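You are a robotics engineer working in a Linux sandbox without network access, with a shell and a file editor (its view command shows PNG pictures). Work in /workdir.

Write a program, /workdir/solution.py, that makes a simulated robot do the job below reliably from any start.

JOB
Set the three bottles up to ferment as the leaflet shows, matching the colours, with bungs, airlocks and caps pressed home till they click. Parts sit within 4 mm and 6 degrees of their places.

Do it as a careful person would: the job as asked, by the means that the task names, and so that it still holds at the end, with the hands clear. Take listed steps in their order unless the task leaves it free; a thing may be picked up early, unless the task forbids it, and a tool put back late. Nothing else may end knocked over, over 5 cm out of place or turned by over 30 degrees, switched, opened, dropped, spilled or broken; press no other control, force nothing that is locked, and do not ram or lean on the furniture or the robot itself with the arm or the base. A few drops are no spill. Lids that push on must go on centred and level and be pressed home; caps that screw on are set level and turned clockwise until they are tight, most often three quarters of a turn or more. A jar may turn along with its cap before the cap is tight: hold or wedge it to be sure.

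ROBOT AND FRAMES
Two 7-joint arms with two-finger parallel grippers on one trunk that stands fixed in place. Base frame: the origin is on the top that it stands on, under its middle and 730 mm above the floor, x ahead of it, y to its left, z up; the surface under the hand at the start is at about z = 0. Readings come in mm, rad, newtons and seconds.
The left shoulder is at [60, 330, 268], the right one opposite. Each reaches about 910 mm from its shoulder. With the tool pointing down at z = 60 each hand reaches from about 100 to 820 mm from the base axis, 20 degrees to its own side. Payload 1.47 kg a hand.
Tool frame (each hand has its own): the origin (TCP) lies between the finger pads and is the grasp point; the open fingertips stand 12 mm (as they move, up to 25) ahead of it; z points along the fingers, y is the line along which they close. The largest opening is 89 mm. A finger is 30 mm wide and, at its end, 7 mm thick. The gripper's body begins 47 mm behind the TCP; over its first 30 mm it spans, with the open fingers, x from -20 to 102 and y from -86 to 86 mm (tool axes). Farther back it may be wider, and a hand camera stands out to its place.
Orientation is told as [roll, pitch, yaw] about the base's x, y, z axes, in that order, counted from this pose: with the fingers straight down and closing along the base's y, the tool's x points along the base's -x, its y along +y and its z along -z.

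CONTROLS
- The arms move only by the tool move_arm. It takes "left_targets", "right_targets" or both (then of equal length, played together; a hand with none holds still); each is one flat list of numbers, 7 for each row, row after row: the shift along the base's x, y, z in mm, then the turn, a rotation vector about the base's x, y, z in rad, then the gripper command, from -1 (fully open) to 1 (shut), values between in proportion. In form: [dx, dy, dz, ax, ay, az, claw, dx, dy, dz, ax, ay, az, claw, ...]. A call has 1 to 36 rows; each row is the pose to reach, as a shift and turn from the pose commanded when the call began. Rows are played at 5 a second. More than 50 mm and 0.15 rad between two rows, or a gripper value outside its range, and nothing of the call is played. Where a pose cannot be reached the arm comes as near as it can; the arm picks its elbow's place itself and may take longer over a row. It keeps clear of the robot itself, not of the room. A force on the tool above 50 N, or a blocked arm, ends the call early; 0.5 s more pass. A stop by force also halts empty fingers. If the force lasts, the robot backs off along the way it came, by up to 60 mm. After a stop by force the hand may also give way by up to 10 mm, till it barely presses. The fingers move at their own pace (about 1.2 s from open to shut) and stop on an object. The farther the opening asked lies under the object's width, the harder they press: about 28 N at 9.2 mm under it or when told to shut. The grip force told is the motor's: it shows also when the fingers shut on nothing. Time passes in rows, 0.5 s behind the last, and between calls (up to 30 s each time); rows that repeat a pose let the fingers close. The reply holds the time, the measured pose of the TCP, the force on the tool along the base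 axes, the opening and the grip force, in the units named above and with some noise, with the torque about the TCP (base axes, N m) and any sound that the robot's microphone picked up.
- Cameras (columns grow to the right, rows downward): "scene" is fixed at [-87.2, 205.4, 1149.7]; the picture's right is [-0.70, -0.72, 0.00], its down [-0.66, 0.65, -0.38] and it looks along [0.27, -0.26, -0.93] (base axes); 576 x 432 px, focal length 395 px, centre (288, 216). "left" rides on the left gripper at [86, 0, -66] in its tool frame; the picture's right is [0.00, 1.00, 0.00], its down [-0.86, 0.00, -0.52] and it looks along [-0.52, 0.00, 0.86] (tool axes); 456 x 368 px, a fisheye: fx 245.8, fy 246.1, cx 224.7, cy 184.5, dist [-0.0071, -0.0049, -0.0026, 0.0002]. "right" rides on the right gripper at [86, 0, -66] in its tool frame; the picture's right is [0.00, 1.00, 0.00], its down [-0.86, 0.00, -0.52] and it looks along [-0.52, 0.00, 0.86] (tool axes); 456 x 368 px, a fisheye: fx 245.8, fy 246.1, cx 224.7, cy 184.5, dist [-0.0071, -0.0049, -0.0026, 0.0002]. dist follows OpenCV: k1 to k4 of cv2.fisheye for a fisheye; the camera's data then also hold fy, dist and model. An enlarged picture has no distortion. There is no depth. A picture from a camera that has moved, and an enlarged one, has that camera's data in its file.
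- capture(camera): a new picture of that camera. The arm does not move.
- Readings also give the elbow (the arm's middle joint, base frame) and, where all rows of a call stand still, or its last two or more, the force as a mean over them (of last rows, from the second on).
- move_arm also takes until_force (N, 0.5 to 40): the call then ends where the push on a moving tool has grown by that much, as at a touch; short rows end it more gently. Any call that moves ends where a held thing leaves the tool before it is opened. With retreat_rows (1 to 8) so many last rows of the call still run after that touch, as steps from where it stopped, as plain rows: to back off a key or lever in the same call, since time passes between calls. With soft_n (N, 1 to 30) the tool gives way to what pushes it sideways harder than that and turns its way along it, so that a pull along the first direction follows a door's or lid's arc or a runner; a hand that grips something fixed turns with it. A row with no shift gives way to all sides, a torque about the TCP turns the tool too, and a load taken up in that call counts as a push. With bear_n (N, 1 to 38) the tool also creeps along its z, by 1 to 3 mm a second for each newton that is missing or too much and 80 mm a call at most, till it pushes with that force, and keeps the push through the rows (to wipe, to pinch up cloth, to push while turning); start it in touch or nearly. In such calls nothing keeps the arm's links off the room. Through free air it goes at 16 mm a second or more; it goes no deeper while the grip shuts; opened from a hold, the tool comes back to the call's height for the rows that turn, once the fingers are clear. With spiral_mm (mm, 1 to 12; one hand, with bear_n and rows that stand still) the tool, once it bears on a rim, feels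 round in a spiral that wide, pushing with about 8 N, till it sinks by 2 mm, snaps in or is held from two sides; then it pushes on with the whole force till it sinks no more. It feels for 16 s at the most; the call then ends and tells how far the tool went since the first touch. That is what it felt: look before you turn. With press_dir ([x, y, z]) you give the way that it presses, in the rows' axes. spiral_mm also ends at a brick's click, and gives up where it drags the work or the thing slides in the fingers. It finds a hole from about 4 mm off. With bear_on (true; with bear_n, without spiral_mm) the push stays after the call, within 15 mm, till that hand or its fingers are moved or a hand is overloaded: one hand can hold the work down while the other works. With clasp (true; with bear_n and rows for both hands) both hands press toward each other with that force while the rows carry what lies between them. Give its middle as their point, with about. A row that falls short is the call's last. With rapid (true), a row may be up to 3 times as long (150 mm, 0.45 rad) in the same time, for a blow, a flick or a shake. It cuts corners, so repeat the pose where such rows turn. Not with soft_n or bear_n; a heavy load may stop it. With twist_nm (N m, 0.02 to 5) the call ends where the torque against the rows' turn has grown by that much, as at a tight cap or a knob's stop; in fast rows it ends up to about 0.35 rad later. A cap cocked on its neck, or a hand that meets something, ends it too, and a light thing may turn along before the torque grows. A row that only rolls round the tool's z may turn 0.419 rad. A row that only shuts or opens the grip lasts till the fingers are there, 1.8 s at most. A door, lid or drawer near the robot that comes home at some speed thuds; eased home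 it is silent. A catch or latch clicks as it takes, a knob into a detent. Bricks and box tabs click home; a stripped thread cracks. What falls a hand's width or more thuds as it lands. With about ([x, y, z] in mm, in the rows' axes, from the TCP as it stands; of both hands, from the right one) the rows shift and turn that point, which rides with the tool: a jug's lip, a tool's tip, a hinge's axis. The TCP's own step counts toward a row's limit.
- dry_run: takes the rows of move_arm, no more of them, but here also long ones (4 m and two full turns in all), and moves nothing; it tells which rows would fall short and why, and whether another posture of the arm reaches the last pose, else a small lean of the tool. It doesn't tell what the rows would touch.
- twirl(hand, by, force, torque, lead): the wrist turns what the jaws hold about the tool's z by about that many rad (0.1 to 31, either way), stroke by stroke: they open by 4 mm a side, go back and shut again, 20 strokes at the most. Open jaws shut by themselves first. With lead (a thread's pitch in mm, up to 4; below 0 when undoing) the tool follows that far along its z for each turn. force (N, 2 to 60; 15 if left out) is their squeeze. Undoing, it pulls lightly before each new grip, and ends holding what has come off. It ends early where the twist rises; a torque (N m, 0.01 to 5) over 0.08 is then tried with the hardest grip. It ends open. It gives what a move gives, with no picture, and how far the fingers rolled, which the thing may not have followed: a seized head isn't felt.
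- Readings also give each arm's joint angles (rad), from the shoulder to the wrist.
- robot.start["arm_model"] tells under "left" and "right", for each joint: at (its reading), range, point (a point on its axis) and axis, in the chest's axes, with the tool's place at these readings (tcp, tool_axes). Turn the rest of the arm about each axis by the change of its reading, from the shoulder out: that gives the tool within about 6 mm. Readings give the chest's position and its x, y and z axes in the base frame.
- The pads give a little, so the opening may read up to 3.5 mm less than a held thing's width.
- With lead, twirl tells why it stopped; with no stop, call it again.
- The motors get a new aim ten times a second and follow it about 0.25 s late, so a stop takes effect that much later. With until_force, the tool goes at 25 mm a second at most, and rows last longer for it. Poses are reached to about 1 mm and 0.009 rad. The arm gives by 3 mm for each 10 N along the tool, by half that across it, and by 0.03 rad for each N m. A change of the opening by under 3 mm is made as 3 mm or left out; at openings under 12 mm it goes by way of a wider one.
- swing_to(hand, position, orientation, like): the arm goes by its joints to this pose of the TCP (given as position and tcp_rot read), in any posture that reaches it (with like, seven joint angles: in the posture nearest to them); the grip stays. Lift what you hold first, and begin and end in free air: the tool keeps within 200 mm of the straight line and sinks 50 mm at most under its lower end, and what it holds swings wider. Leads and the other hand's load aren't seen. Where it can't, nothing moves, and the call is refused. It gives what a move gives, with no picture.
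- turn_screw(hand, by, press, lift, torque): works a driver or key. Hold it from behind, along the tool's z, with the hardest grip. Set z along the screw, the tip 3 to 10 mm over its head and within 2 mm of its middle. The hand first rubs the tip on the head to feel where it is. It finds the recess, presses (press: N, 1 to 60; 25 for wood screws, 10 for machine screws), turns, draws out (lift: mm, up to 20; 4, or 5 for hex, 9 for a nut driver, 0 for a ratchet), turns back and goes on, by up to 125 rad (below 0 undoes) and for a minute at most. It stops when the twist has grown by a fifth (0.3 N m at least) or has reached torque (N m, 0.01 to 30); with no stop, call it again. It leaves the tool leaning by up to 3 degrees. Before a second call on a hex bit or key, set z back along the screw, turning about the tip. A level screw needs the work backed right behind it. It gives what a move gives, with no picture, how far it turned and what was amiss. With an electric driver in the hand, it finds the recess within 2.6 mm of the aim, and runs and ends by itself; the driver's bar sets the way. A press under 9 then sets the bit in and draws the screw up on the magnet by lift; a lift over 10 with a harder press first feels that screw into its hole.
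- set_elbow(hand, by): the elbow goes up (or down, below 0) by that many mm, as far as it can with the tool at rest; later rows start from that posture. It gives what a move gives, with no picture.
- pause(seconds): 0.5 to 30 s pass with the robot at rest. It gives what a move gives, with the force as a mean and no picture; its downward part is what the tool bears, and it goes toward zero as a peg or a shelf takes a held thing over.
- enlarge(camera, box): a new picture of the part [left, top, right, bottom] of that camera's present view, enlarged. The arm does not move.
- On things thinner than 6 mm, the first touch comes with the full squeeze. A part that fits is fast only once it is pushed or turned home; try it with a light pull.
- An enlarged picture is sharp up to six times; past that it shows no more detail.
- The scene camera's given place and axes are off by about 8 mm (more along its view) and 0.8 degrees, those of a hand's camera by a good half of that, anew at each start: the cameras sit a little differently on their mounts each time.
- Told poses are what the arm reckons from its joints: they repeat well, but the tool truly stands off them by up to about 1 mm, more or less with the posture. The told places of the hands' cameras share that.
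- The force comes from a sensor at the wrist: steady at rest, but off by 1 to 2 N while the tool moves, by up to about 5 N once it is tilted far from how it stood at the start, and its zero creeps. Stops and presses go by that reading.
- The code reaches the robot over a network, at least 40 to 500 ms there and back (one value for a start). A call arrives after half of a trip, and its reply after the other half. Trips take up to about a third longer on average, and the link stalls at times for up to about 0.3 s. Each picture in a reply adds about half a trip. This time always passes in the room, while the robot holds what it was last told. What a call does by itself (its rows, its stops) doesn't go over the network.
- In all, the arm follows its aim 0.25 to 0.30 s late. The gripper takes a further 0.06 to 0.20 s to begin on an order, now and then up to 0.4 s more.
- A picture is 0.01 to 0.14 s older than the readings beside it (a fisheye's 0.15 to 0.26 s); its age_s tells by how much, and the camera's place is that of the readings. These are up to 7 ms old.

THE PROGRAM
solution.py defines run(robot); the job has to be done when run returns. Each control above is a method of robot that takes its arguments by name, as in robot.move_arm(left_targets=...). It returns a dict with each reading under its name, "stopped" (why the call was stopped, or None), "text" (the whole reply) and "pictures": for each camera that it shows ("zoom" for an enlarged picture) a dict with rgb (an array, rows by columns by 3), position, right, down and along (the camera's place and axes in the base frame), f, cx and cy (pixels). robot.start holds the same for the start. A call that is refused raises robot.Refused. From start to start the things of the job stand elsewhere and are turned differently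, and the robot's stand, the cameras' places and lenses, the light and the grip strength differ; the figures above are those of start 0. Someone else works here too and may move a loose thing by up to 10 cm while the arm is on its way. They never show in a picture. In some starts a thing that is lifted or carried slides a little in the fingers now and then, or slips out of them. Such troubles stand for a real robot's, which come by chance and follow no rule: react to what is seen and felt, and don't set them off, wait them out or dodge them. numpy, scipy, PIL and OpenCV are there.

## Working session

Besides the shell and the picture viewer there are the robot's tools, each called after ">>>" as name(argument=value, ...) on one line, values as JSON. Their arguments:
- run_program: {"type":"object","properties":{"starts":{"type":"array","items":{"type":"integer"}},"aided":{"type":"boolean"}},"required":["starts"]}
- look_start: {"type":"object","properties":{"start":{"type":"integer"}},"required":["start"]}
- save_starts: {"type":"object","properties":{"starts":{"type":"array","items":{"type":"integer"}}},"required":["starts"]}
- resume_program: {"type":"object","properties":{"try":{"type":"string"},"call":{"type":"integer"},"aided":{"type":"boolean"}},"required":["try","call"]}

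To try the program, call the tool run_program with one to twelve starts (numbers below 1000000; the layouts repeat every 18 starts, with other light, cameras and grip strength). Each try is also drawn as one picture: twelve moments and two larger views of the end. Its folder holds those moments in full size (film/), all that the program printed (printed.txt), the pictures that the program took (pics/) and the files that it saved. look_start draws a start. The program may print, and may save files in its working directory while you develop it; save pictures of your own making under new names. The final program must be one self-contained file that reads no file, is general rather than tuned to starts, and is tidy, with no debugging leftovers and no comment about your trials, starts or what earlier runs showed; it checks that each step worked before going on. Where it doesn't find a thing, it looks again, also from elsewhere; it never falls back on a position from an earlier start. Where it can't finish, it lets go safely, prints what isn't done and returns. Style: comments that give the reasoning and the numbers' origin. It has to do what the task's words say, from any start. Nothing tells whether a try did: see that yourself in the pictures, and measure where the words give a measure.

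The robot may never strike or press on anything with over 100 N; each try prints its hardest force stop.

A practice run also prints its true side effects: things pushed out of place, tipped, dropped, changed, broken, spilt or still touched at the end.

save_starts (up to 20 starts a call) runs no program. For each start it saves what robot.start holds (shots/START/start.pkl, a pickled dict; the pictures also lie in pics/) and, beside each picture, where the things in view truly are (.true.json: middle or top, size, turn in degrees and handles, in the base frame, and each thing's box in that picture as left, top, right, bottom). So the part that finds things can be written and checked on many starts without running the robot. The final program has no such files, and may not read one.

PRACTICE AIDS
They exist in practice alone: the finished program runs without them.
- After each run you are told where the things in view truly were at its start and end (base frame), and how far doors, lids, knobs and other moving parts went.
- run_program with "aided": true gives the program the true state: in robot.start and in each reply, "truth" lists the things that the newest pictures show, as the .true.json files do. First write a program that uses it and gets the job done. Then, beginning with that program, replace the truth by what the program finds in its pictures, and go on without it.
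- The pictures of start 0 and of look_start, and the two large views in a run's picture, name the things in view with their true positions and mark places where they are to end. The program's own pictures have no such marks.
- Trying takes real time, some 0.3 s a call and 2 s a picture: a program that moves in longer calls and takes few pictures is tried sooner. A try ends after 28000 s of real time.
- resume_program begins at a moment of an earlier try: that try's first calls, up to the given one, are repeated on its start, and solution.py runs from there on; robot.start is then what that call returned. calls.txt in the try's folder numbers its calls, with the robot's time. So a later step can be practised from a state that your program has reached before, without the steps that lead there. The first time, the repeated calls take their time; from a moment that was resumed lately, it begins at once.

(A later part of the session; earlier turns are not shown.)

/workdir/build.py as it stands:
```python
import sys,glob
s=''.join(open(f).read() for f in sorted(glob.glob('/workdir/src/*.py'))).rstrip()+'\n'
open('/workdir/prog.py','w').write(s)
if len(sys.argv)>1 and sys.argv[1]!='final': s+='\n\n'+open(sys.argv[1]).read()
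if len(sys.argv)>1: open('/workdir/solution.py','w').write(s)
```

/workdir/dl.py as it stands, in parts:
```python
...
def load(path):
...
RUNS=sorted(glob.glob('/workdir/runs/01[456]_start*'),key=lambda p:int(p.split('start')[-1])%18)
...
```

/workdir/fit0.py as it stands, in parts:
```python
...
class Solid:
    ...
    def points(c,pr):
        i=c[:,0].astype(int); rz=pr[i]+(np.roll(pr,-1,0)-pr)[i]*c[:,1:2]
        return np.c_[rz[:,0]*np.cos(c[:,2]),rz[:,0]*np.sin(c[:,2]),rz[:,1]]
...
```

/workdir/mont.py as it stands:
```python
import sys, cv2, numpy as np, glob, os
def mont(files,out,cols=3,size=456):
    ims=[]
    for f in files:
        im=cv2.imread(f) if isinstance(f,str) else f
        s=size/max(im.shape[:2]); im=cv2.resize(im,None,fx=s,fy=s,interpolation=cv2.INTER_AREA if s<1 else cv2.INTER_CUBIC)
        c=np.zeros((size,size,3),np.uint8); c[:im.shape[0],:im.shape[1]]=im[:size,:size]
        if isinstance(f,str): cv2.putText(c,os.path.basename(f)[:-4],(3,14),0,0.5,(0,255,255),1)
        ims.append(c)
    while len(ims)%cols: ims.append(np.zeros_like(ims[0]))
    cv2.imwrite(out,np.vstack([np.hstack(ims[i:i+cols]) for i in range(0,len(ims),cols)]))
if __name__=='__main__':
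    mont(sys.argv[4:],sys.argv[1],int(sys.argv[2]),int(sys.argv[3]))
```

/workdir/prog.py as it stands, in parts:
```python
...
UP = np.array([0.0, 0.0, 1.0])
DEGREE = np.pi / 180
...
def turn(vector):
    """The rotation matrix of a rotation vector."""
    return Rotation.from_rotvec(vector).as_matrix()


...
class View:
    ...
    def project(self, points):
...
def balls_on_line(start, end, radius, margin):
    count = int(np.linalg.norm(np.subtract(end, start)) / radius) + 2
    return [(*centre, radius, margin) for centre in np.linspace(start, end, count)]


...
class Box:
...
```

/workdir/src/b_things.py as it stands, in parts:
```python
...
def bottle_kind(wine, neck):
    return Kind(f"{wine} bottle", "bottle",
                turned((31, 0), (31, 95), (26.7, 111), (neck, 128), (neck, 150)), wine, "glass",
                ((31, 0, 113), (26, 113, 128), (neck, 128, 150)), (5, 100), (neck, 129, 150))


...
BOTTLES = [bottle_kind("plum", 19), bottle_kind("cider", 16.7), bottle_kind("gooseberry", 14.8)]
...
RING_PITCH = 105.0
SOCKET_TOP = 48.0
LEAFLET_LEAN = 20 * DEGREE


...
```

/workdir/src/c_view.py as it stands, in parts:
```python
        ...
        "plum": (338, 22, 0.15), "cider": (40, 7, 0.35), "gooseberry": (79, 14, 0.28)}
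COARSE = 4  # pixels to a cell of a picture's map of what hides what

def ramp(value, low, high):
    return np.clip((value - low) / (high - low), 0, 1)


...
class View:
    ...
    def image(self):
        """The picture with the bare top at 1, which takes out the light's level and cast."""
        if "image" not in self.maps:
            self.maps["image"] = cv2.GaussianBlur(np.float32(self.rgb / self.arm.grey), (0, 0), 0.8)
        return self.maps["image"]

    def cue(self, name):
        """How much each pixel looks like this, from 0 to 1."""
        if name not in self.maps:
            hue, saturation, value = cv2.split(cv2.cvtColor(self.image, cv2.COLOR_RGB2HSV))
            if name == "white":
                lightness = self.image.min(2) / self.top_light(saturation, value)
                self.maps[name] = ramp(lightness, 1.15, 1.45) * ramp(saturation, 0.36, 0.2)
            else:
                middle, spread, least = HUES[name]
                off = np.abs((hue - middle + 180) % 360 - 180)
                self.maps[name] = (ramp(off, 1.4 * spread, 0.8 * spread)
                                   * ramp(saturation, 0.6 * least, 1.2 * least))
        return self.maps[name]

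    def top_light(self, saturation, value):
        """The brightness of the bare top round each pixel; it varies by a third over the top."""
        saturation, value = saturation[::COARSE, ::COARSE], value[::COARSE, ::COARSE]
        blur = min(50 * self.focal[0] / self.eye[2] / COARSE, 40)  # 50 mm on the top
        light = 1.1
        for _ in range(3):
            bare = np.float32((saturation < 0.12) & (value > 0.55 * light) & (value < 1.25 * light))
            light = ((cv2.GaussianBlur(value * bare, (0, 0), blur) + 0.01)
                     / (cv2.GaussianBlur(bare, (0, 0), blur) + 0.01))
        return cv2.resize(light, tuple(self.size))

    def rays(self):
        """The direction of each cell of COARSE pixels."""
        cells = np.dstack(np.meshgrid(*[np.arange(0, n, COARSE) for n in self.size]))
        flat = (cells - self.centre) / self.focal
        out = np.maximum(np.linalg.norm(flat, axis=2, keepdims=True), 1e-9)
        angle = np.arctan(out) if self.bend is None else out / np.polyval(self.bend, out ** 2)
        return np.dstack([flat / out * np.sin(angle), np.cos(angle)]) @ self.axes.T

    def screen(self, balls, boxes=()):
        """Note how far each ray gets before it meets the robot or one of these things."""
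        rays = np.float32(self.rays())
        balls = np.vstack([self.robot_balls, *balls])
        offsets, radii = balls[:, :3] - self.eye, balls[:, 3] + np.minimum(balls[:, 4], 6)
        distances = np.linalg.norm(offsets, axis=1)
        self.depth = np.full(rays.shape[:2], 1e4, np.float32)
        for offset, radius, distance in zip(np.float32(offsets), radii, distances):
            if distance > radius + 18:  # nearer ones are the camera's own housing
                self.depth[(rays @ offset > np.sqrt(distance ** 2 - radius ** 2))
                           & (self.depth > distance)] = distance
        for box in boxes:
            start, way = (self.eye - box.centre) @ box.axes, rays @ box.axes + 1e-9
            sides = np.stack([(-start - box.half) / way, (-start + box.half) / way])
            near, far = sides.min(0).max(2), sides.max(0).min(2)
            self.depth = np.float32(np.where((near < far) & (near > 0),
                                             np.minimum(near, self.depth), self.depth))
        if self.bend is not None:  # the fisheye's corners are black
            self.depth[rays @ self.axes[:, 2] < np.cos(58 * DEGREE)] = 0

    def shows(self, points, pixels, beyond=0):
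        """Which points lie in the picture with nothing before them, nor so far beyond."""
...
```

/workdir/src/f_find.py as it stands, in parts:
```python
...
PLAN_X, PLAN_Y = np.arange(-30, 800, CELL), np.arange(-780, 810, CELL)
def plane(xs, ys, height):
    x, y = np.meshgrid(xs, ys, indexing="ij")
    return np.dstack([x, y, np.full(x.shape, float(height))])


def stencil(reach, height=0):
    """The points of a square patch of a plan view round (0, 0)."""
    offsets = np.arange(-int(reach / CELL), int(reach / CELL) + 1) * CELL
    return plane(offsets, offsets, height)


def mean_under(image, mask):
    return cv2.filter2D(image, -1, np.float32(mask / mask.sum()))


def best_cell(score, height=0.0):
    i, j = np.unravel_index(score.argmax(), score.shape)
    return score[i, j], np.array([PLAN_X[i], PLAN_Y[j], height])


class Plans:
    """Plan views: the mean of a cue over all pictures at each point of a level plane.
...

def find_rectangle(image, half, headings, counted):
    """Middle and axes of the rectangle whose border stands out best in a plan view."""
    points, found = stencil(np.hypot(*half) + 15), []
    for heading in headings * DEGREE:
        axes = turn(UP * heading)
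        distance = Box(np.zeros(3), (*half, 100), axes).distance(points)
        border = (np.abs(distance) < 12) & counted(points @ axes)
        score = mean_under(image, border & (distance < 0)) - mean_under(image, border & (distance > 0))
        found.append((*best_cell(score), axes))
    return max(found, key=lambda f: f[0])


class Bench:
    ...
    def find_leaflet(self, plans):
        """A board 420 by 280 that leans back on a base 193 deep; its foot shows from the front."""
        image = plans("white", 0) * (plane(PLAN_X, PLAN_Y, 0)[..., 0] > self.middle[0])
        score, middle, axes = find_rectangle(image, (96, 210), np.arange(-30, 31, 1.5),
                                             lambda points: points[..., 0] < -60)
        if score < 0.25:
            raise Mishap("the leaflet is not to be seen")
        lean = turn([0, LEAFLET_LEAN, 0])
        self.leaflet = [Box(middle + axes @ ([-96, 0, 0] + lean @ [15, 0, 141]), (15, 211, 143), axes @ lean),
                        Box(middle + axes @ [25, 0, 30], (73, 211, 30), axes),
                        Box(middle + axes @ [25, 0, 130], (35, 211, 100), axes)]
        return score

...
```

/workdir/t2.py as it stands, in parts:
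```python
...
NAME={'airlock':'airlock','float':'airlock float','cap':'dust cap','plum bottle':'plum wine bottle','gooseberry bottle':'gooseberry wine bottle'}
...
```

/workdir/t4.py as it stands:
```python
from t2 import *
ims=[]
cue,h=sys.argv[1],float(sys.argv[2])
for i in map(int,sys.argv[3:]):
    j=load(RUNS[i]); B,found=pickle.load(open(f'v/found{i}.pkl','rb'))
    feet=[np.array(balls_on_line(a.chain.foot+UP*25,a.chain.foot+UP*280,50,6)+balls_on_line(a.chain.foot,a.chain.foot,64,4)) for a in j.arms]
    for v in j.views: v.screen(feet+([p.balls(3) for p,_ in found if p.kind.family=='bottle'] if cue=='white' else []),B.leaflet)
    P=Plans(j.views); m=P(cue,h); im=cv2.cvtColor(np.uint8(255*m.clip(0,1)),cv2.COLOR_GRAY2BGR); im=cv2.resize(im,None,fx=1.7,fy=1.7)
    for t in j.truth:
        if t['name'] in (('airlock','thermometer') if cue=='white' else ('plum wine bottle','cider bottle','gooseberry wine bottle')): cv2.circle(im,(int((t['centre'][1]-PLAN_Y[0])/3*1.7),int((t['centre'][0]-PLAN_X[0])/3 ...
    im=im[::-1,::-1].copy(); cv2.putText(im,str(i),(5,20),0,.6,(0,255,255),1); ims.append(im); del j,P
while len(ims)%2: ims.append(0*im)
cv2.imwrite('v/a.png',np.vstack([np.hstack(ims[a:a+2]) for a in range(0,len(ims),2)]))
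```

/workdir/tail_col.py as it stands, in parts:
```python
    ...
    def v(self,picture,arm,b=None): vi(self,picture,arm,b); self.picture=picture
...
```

View /workdir/v/a.png

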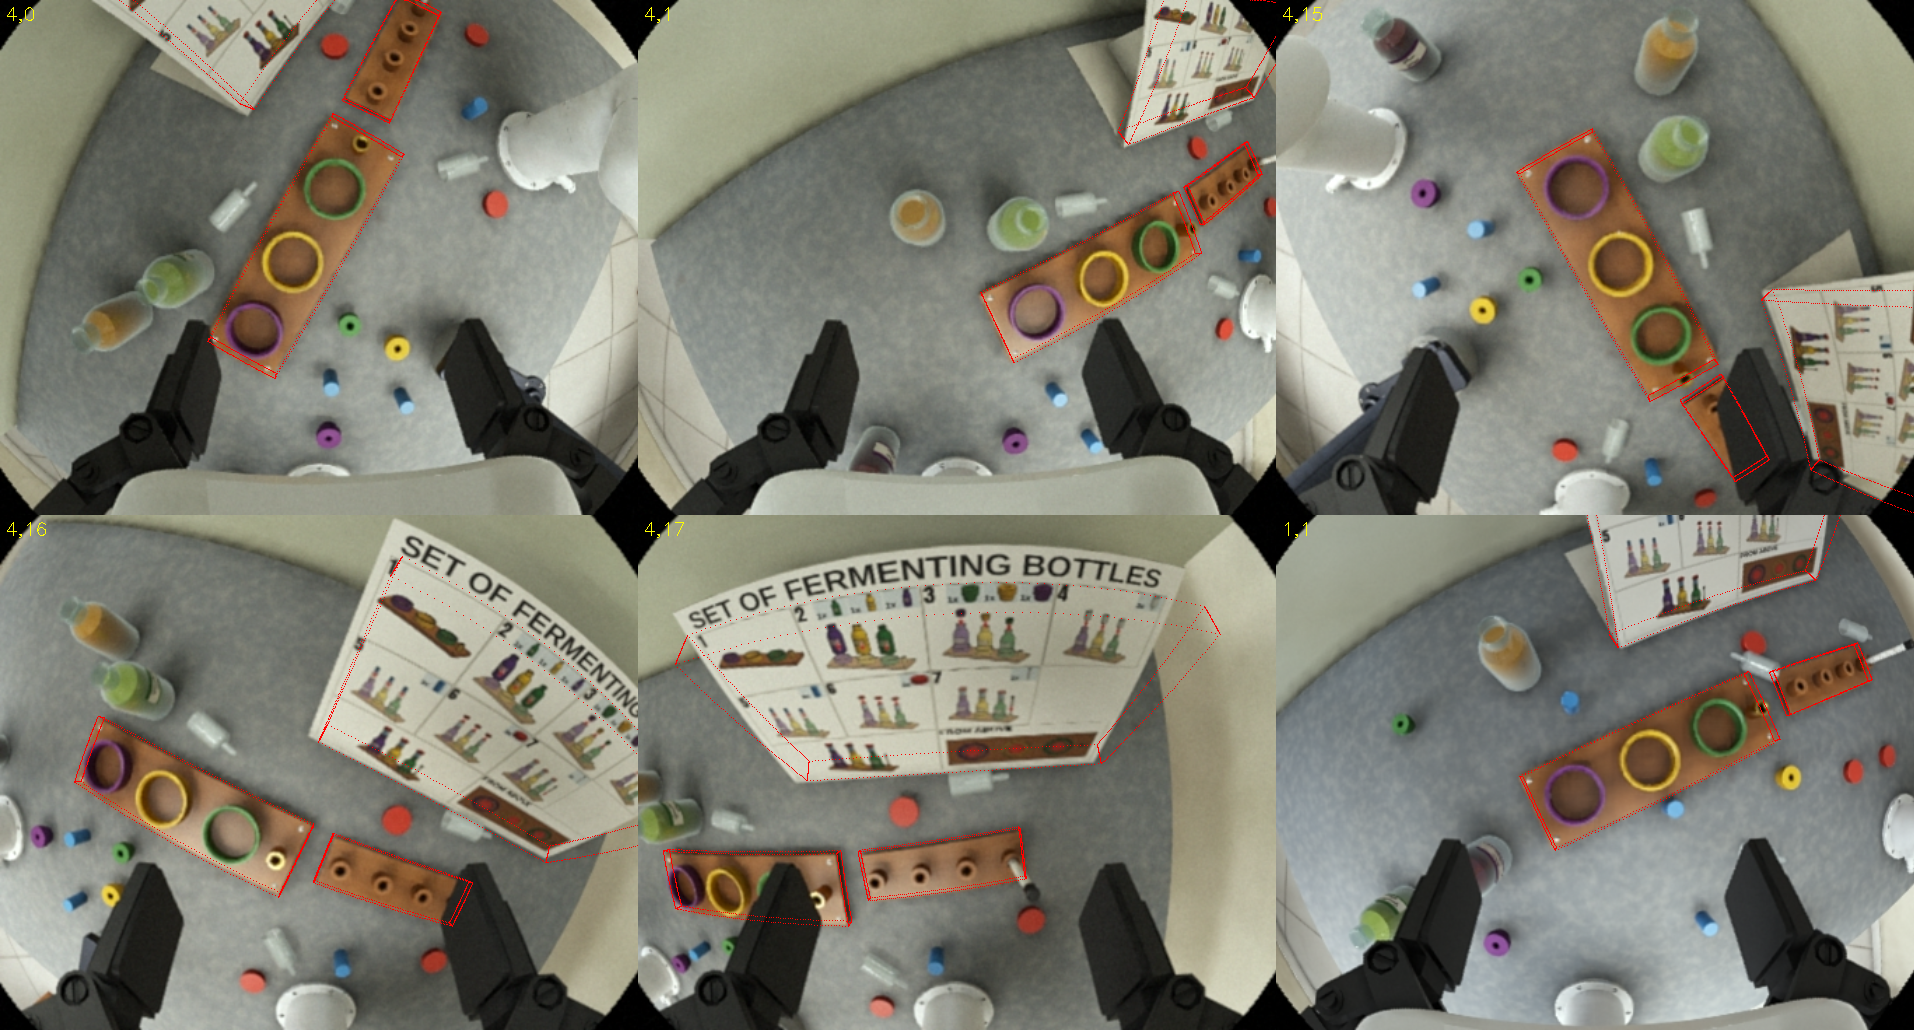

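```bash
cd /workdir && cat > t6.py <<'E'
from t2 import *
from scipy.optimize import least_squares
def tri(obs,x0):
    r=least_squares(lambda p:np.concatenate([v.project(p)-u for v,u in obs]),x0); return r.x.round(1),np.abs(r.fun).max().round(1)
j=load(RUNS[4]); V=j.views
O={0:(0,0),1:(638,0),15:(1276,0),16:(0,515),17:(638,515)}
def o(*a): return [(V[k],(np.array([x,y])-O[k])/1.4-.36) for k,x,y in a]
print('TL',tri(o((17,673,613),(16,393,519)),[500,-150,260]))
print('BL',tri(o((17,796,781),(16,308,737),(15,1762,292),(1,1125,147),(0,249,114)),[450,-150,0]))
print('BR',tri(o((17,1100,763),(16,553,857)),[450,-500,0]))
print('base',tri(o((15,1851,230),(1,1067,47),(0,150,68)),[600,-150,0]))
for z in (255,265,275):
  r=least_squares(lambda p:V[17].project(np.r_[p,z])-o((17,1185,568))[0][1],[500,-500]); print('TR',r.x,z)
for n,a in enumerate([((16,340,868),(17,875,882),(0,376,90)),((16,383,882),(17,920,876),(0,393,57)),((16,423,896),(17,966,867),(0,408,28))]): print('peg',tri(o(*a),[300,-300,38]))
print('sock',tri(o((16,275,861),(17,817,899),(0,361,143),(15,1685,378)),[300,-200,38]))
B,found=pickle.load(open('v/found4.pkl','rb')); print(B.socket,B.pegs,[t['centre'] for t in j.truth if t['name']=='thermometer'])
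E
python3 t6.py
```

```text
TL (array([ 596.1, -141.5,  264.7]), np.float64(0.5))
BL (array([ 446.1, -141.7,    8.1]), np.float64(1.1))
BR (array([ 440.5, -559.1,   32. ]), np.float64(2.5))
base (array([ 639.7, -146.1,    5.9]), np.float64(1.3))
TR [ 597.95 -573.63] 255
TR [ 590.47 -563.39] 265
TR [ 583.   -553.15] 275
peg (array([ 308.7, -250.3,   35. ]), np.float64(1.2))
peg (array([ 313. , -310.8,   33. ]), np.float64(1.3))
peg (array([ 317.5, -371.6,   31.7]), np.float64(0.7))
sock (array([ 290.5, -170.1,   52.3]), np.float64(1.1))
[ 288.56 -173.38   18.  ] [array([ 321.28, -428.78,   12.  ]), array([ 317.09, -368.93,   12.  ]), array([ 312.91, -309.07,   12.  ]), array([ 308.72, -249.22,   12.  ])] [[320.0, -430.0, 84.0]]
```

```bash
cd /workdir && python3 - <<'E'
s=open('src/c_view.py').read()
s=s.replace("ramp(lightness, 1.15, 1.45)","ramp(lightness, 1.07, 1.27)")
s=s.replace("""        light = 1.1
        for _ in range(3):
            bare = np.float32((saturation < 0.12) & (value > 0.55 * light) & (value < 1.25 * light))
            light = ((cv2.GaussianBlur(value * bare, (0, 0), blur) + 0.01)
                     / (cv2.GaussianBlur(bare, (0, 0), blur) + 0.01))""","""        light = 1.05
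        for _ in range(6):  # follows a slow rise of the light, but not the step to a white thing
            bare = np.float32((saturation < 0.12) & (value > 0.65 * light) & (value < 1.17 * light))
            light = ((cv2.GaussianBlur(value * bare, (0, 0), blur) + 0.002)
                     / (cv2.GaussianBlur(bare, (0, 0), blur) + 0.002))""")
s=s.replace("""                lightness = self.image.min(2) / self.top_light(saturation, value)""","""                lightness = value / self.top_light(saturation, value)""")
open('src/c_view.py','w').write(s)
s=open('src/f_find.py').read()
a=s.index('        lean = turn([0, LEAFLET_LEAN, 0])'); b=s.index('        return score',a)
s=s[:a]+"""        lean = turn([0, 30 * DEGREE, 0])
        self.leaflet = [Box(middle + axes @ ([-96, 0, 7] + lean @ [4, 0, 148]), (5, 212, 150), axes @ lean),
                        Box(middle + UP * 4, (98, 212, 4), axes),
                        Box(middle + axes @ [45, 0, 100], (50, 200, 100), axes)]
"""+s[b:]
s=s.replace("A board 420 by 280 that leans back on a base 193 deep; its foot shows from the front.","An A3 board that leans back by 30 degrees on a base 193 deep; its foot shows.")
open('src/f_find.py','w').write(s)
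s=open('src/b_things.py').read()
s=s.replace("LEAFLET_LEAN = 20 * DEGREE\n","").replace("SOCKET_TOP = 48.0","SOCKET_TOP = 52.0")
open('src/b_things.py','w').write(s)
E
python3 build.py; cat > t6.py <<'E'
from t2 import *
for i in (1,3,4,5,9,11,13,14):
    j=load(RUNS[i])
    feet=[np.array(balls_on_line(a.chain.foot+UP*25,a.chain.foot+UP*280,50,6)+balls_on_line(a.chain.foot,a.chain.foot,64,4)) for a in j.arms]
    for v in j.views: v.screen(feet)
    P=Plans(j.views)
    for k in BOTTLES:
        t=[x for x in j.truth if x['name']==NAME.get(k.name,k.name)][0]; out=[]
        for h in (30,60,80,92,104,116):
            d=np.linalg.norm(stencil(45)[...,:2],axis=2); m=P(k.cue,h); s,p=best_cell(mean_under(m,d<25)-.7*mean_under(m,(d>36)&(d<44))); out.append(f"{s:.2f}/{np.linalg.norm((p-t['centre'])[:2]):3.0f}")
        print(i,k.name[:4],*out)
    del j,P
E
python3 t6.py; python3 t4.py white 16 1 4 6 11
```

```text
1 plum 0.23/591 0.27/ 11 0.36/  2 0.33/  1 0.24/ 16 0.17/ 34
1 cide 0.58/  9 0.71/  1 0.74/  2 0.76/  3 0.67/  7 0.50/ 22
1 goos 0.37/ 42 0.58/ 14 0.71/  5 0.70/  2 0.57/  6 0.41/ 12
3 plum 0.25/ 45 0.33/ 22 0.40/ 11 0.40/  2 0.36/  6 0.28/ 15
3 cide 0.59/217 0.53/  5 0.61/  2 0.58/  2 0.50/  6 0.36/ 14
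3 goos 0.30/ 12 0.47/  9 0.65/  4 0.69/  0 0.60/ 11 0.45/ 25
4 plum 0.23/624 0.32/ 27 0.42/  8 0.41/  5 0.31/ 11 0.27/ 29
4 cide 0.48/ 11 0.66/  1 0.73/  1 0.72/  4 0.65/  6 0.46/ 15
4 goos 0.39/  6 0.59/  3 0.71/  4 0.70/  1 0.58/  5 0.39/  9
5 plum 0.33/ 39 0.43/  8 0.45/  0 0.38/  4 0.25/ 24 0.18/ 40
5 cide 0.42/ 11 0.55/ 11 0.67/  4 0.68/  1 0.58/  5 0.43/ 16
5 goos 0.51/ 15 0.61/  6 0.68/  1 0.65/  3 0.53/ 11 0.42/ 26
9 plum 0.23/401 0.23/ 36 0.24/ 13 0.24/  5 0.22/ 13 0.20/ 23
9 cide 0.60/344 0.53/ 10 0.64/  4 0.61/  1 0.49/  6 0.33/ 24
9 goos 0.29/ 54 0.49/ 18 0.65/  4 0.64/  6 0.48/ 14 0.29/ 15
11 plum 0.34/ 23 0.44/  4 0.47/  1 0.44/  2 0.36/ 12 0.28/ 17
11 cide 0.55/  6 0.65/  1 0.71/  1 0.72/  1 0.63/  9 0.48/ 24
11 goos 0.57/ 11 0.64/  6 0.64/  4 0.69/  2 0.68/ 11 0.58/ 23
13 plum 0.23/ 27 0.37/  7 0.45/  2 0.43/  6 0.31/  8 0.20/ 14
13 cide 0.50/162 0.67/  5 0.75/  2 0.70/  1 0.61/  4 0.43/ 13
13 goos 0.54/ 17 0.65/  4 0.74/  1 0.74/  1 0.65/  6 0.48/ 25
14 plum 0.31/ 49 0.38/ 16 0.46/ 10 0.46/  3 0.38/  2 0.29/ 14
14 cide 0.50/376 0.67/ 10 0.76/  6 0.74/  3 0.61/  7 0.47/ 20
14 goos 0.31/ 30 0.59/ 13 0.77/  2 0.80/  2 0.69/  6 0.50/ 17
```

View /workdir/v/a.png

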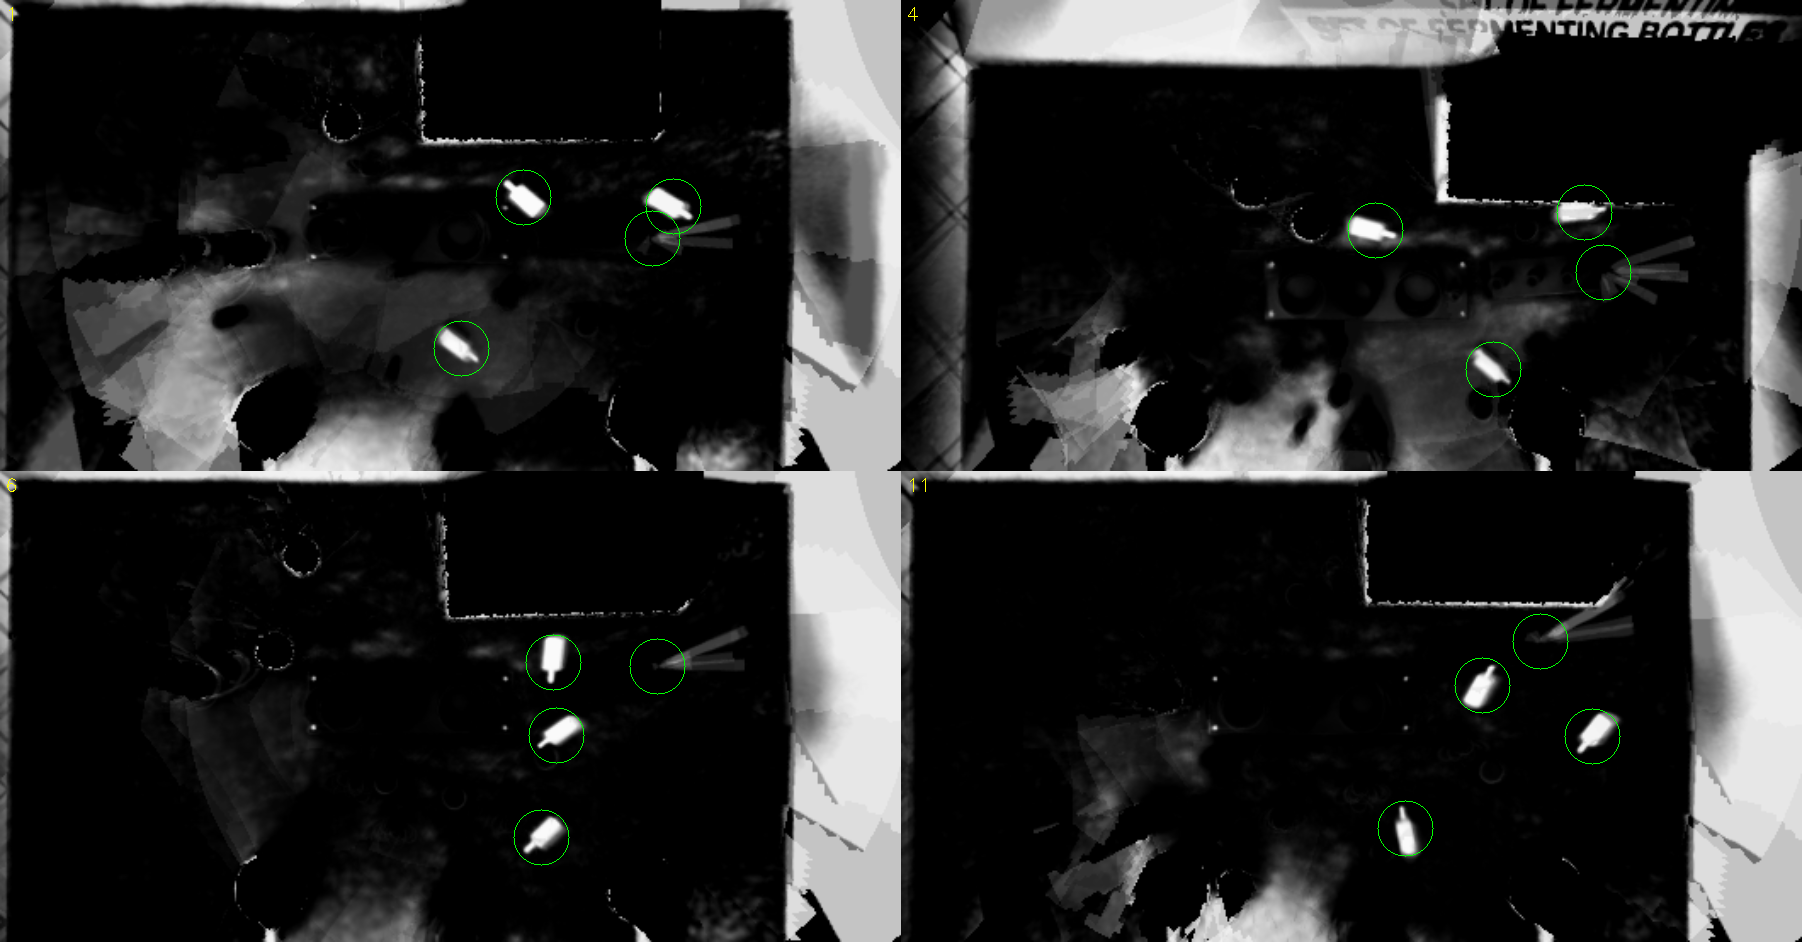

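```bash
cd /workdir && python3 - <<'E'
s=open('src/c_view.py').read()
a=s.index('        light = 1.05\n'); b=s.index('        return cv2.resize(light',a)
s=s[:a]+"""        bare = np.float32((saturation < 0.14) & (value > 0.6) & (self.depth > FAR / 2))
        light = value
        for _ in range(4):  # white things count less in each round
            light = ((cv2.GaussianBlur(np.minimum(value, 1.08 * light) * bare, (0, 0), blur) + 0.002)
                     / (cv2.GaussianBlur(bare, (0, 0), blur) + 0.002))
"""+s[b:]
s=s.replace("""            if name == "white":
                lightness = value / self.top_light(saturation, value)
                self.maps[name] = ramp(lightness, 1.07, 1.27)""","""            if name == "light":
                self.maps[name] = self.image.min(2)
            elif name == "white":
                lightness = value / self.top_light(saturation, value)
                self.maps[name] = ramp(lightness, 1.05, 1.3)""")
s=s.replace("self.depth = np.full(rays.shape[:2], 1e4, np.float32)","self.depth = np.full(rays.shape[:2], FAR, np.float32)\n        self.maps.pop(\"white\", None)")
s=s.replace("COARSE = 4  #","FAR = 1e4\nCOARSE = 4  #")
open('src/c_view.py','w').write(s)
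s=open('src/f_find.py').read()
s=s.replace("""        image = plans("white", 0) * (plane(PLAN_X, PLAN_Y, 0)[..., 0] > self.middle[0])
        score, middle, axes = find_rectangle(image, (96, 210), np.arange(-30, 31, 1.5),
                                             lambda points: points[..., 0] < -60)
        if score < 0.25:""","""        ahead = plane(PLAN_X, PLAN_Y, 0)[..., 0] - self.middle[0]
        score, middle, axes = find_rectangle(plans("light", 8), (96, 210), np.arange(-30, 31, 1.5),
                                             lambda points: points[..., 0] < -60,
                                             (ahead > 165) & (ahead < 340))
        if score < 0.15:""")
s=s.replace("def find_rectangle(image, half, headings, counted):","def find_rectangle(image, half, headings, counted, allowed=1):")
s=s.replace("found.append((*best_cell(score), axes))","found.append((*best_cell(score * allowed), axes))")
open('src/f_find.py','w').write(s)
s=open('src/b_things.py').read()
s=s.replace("(5, 100), (neck, 129, 150))","(74, 98), (neck, 129, 150))")
open('src/b_things.py','w').write(s)
E
python3 build.py; python3 t4.py white 16 1 4 6 11
```

```text
(no output)
```

View /workdir/v/a.png

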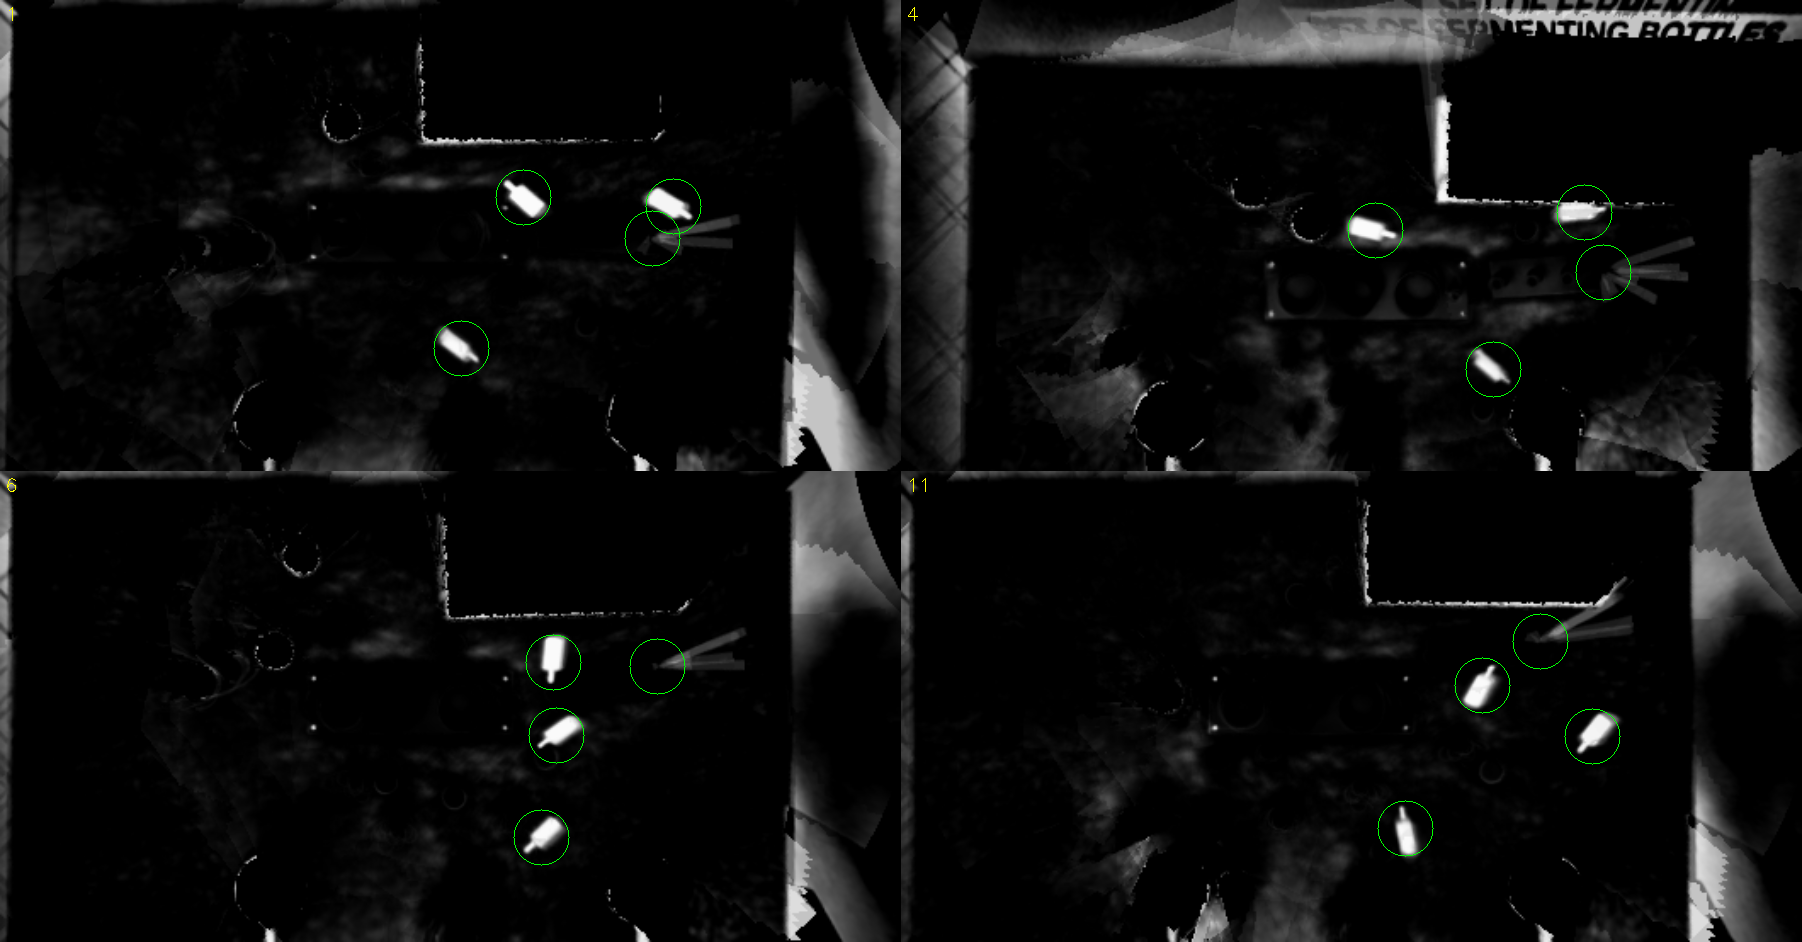

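```bash
cd /workdir && cat shw.py | head -30; python3 - <<'E'
import pickle,glob
for f in glob.glob('runs/013*/shots.pkl'):
    D=pickle.load(open(f,'rb')); print(f,type(D),list(D.keys()) if isinstance(D,dict) else len(D))
    k=[k for k in D if 'th' in k or 'sock' in k]
    for x in k: print(x,type(D[x]), D[x].keys() if isinstance(D[x],dict) else [type(y) for y in D[x]])
E
```

```text
import sys,glob,pickle,cv2
from mont import mont
d=sorted(glob.glob('runs/*'))[-1]; S=pickle.load(open(d+'/shots.pkl','rb')); ims=[]
for k,s in S.items():
    if len(sys.argv)>1 and k not in sys.argv[1:]: continue
    im=cv2.resize(s['over'],(456,456),interpolation=cv2.INTER_AREA) if 'over' in s else s['pic']['rgb'][...,::-1].copy(); cv2.putText(im,k,(3,16),0,.6,(0,255,255),1); ims.append(im)
mont(ims,'v/a.png',4,456)
runs/013_start0/shots.pkl <class 'dict'> ['fl_pre', 'fl_hand', 'fl_side', 'fl_in', 'fl_free', 'fl_top', 'cap_pre', 'cap_hand', 'cap_side', 'cap_in', 'cap_free', 'cap_home', 'th_pre', 'th_foot', 'socket']
th_pre <class 'dict'> dict_keys(['pic', 'hand', 'poses', 'w', 'P'])
th_foot <class 'dict'> dict_keys(['pic', 'hand', 'poses', 'w', 'P'])
socket <class 'dict'> dict_keys(['pic', 'hand', 'poses', 'w', 'P'])
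```

```bash
cd /workdir && python3 - <<'E'
import pickle,glob,cv2,numpy as np
from mont import mont
D=pickle.load(open('runs/013_start0/shots.pkl','rb'))
ims=[D[k]['pic']['rgb'][...,::-1].copy() for k in ('th_pre','th_foot','socket')]
for k in ('th_pre','th_foot','socket'): print({a:b for a,b in D[k]['pic'].items() if a!='rgb'})
mont(ims,'v/a.png',3,640)
E
```

```text
{'position': array([ 416.6, -478.3,  326.5]), 'right': array([-5.e-03, -1.e+00, -5.e-04]), 'down': array([-0.8546,  0.004 ,  0.5193]), 'along': array([-0.5192,  0.003 , -0.8546]), 'f': 339.9, 'cx': 229.4, 'cy': 345.8, 'age_s': 0.217}
{'position': array([ 416.6, -478.3,  326.4]), 'right': array([-5.1e-03, -1.0e+00, -5.0e-04]), 'down': array([-0.8545,  0.004 ,  0.5194]), 'along': array([-0.5193,  0.0031, -0.8545]), 'f': 1664.5, 'cx': 233.1, 'cy': 859.1, 'age_s': 0.208}
{'position': array([ 416.5, -215.8,  265.8]), 'right': array([-5.3e-03, -1.0e+00, -2.0e-04]), 'down': array([-0.8546,  0.0045,  0.5194]), 'along': array([-0.5194,  0.003 , -0.8546]), 'f': 1041.0, 'cx': 233.7, 'cy': 495.4, 'age_s': 0.212}
```

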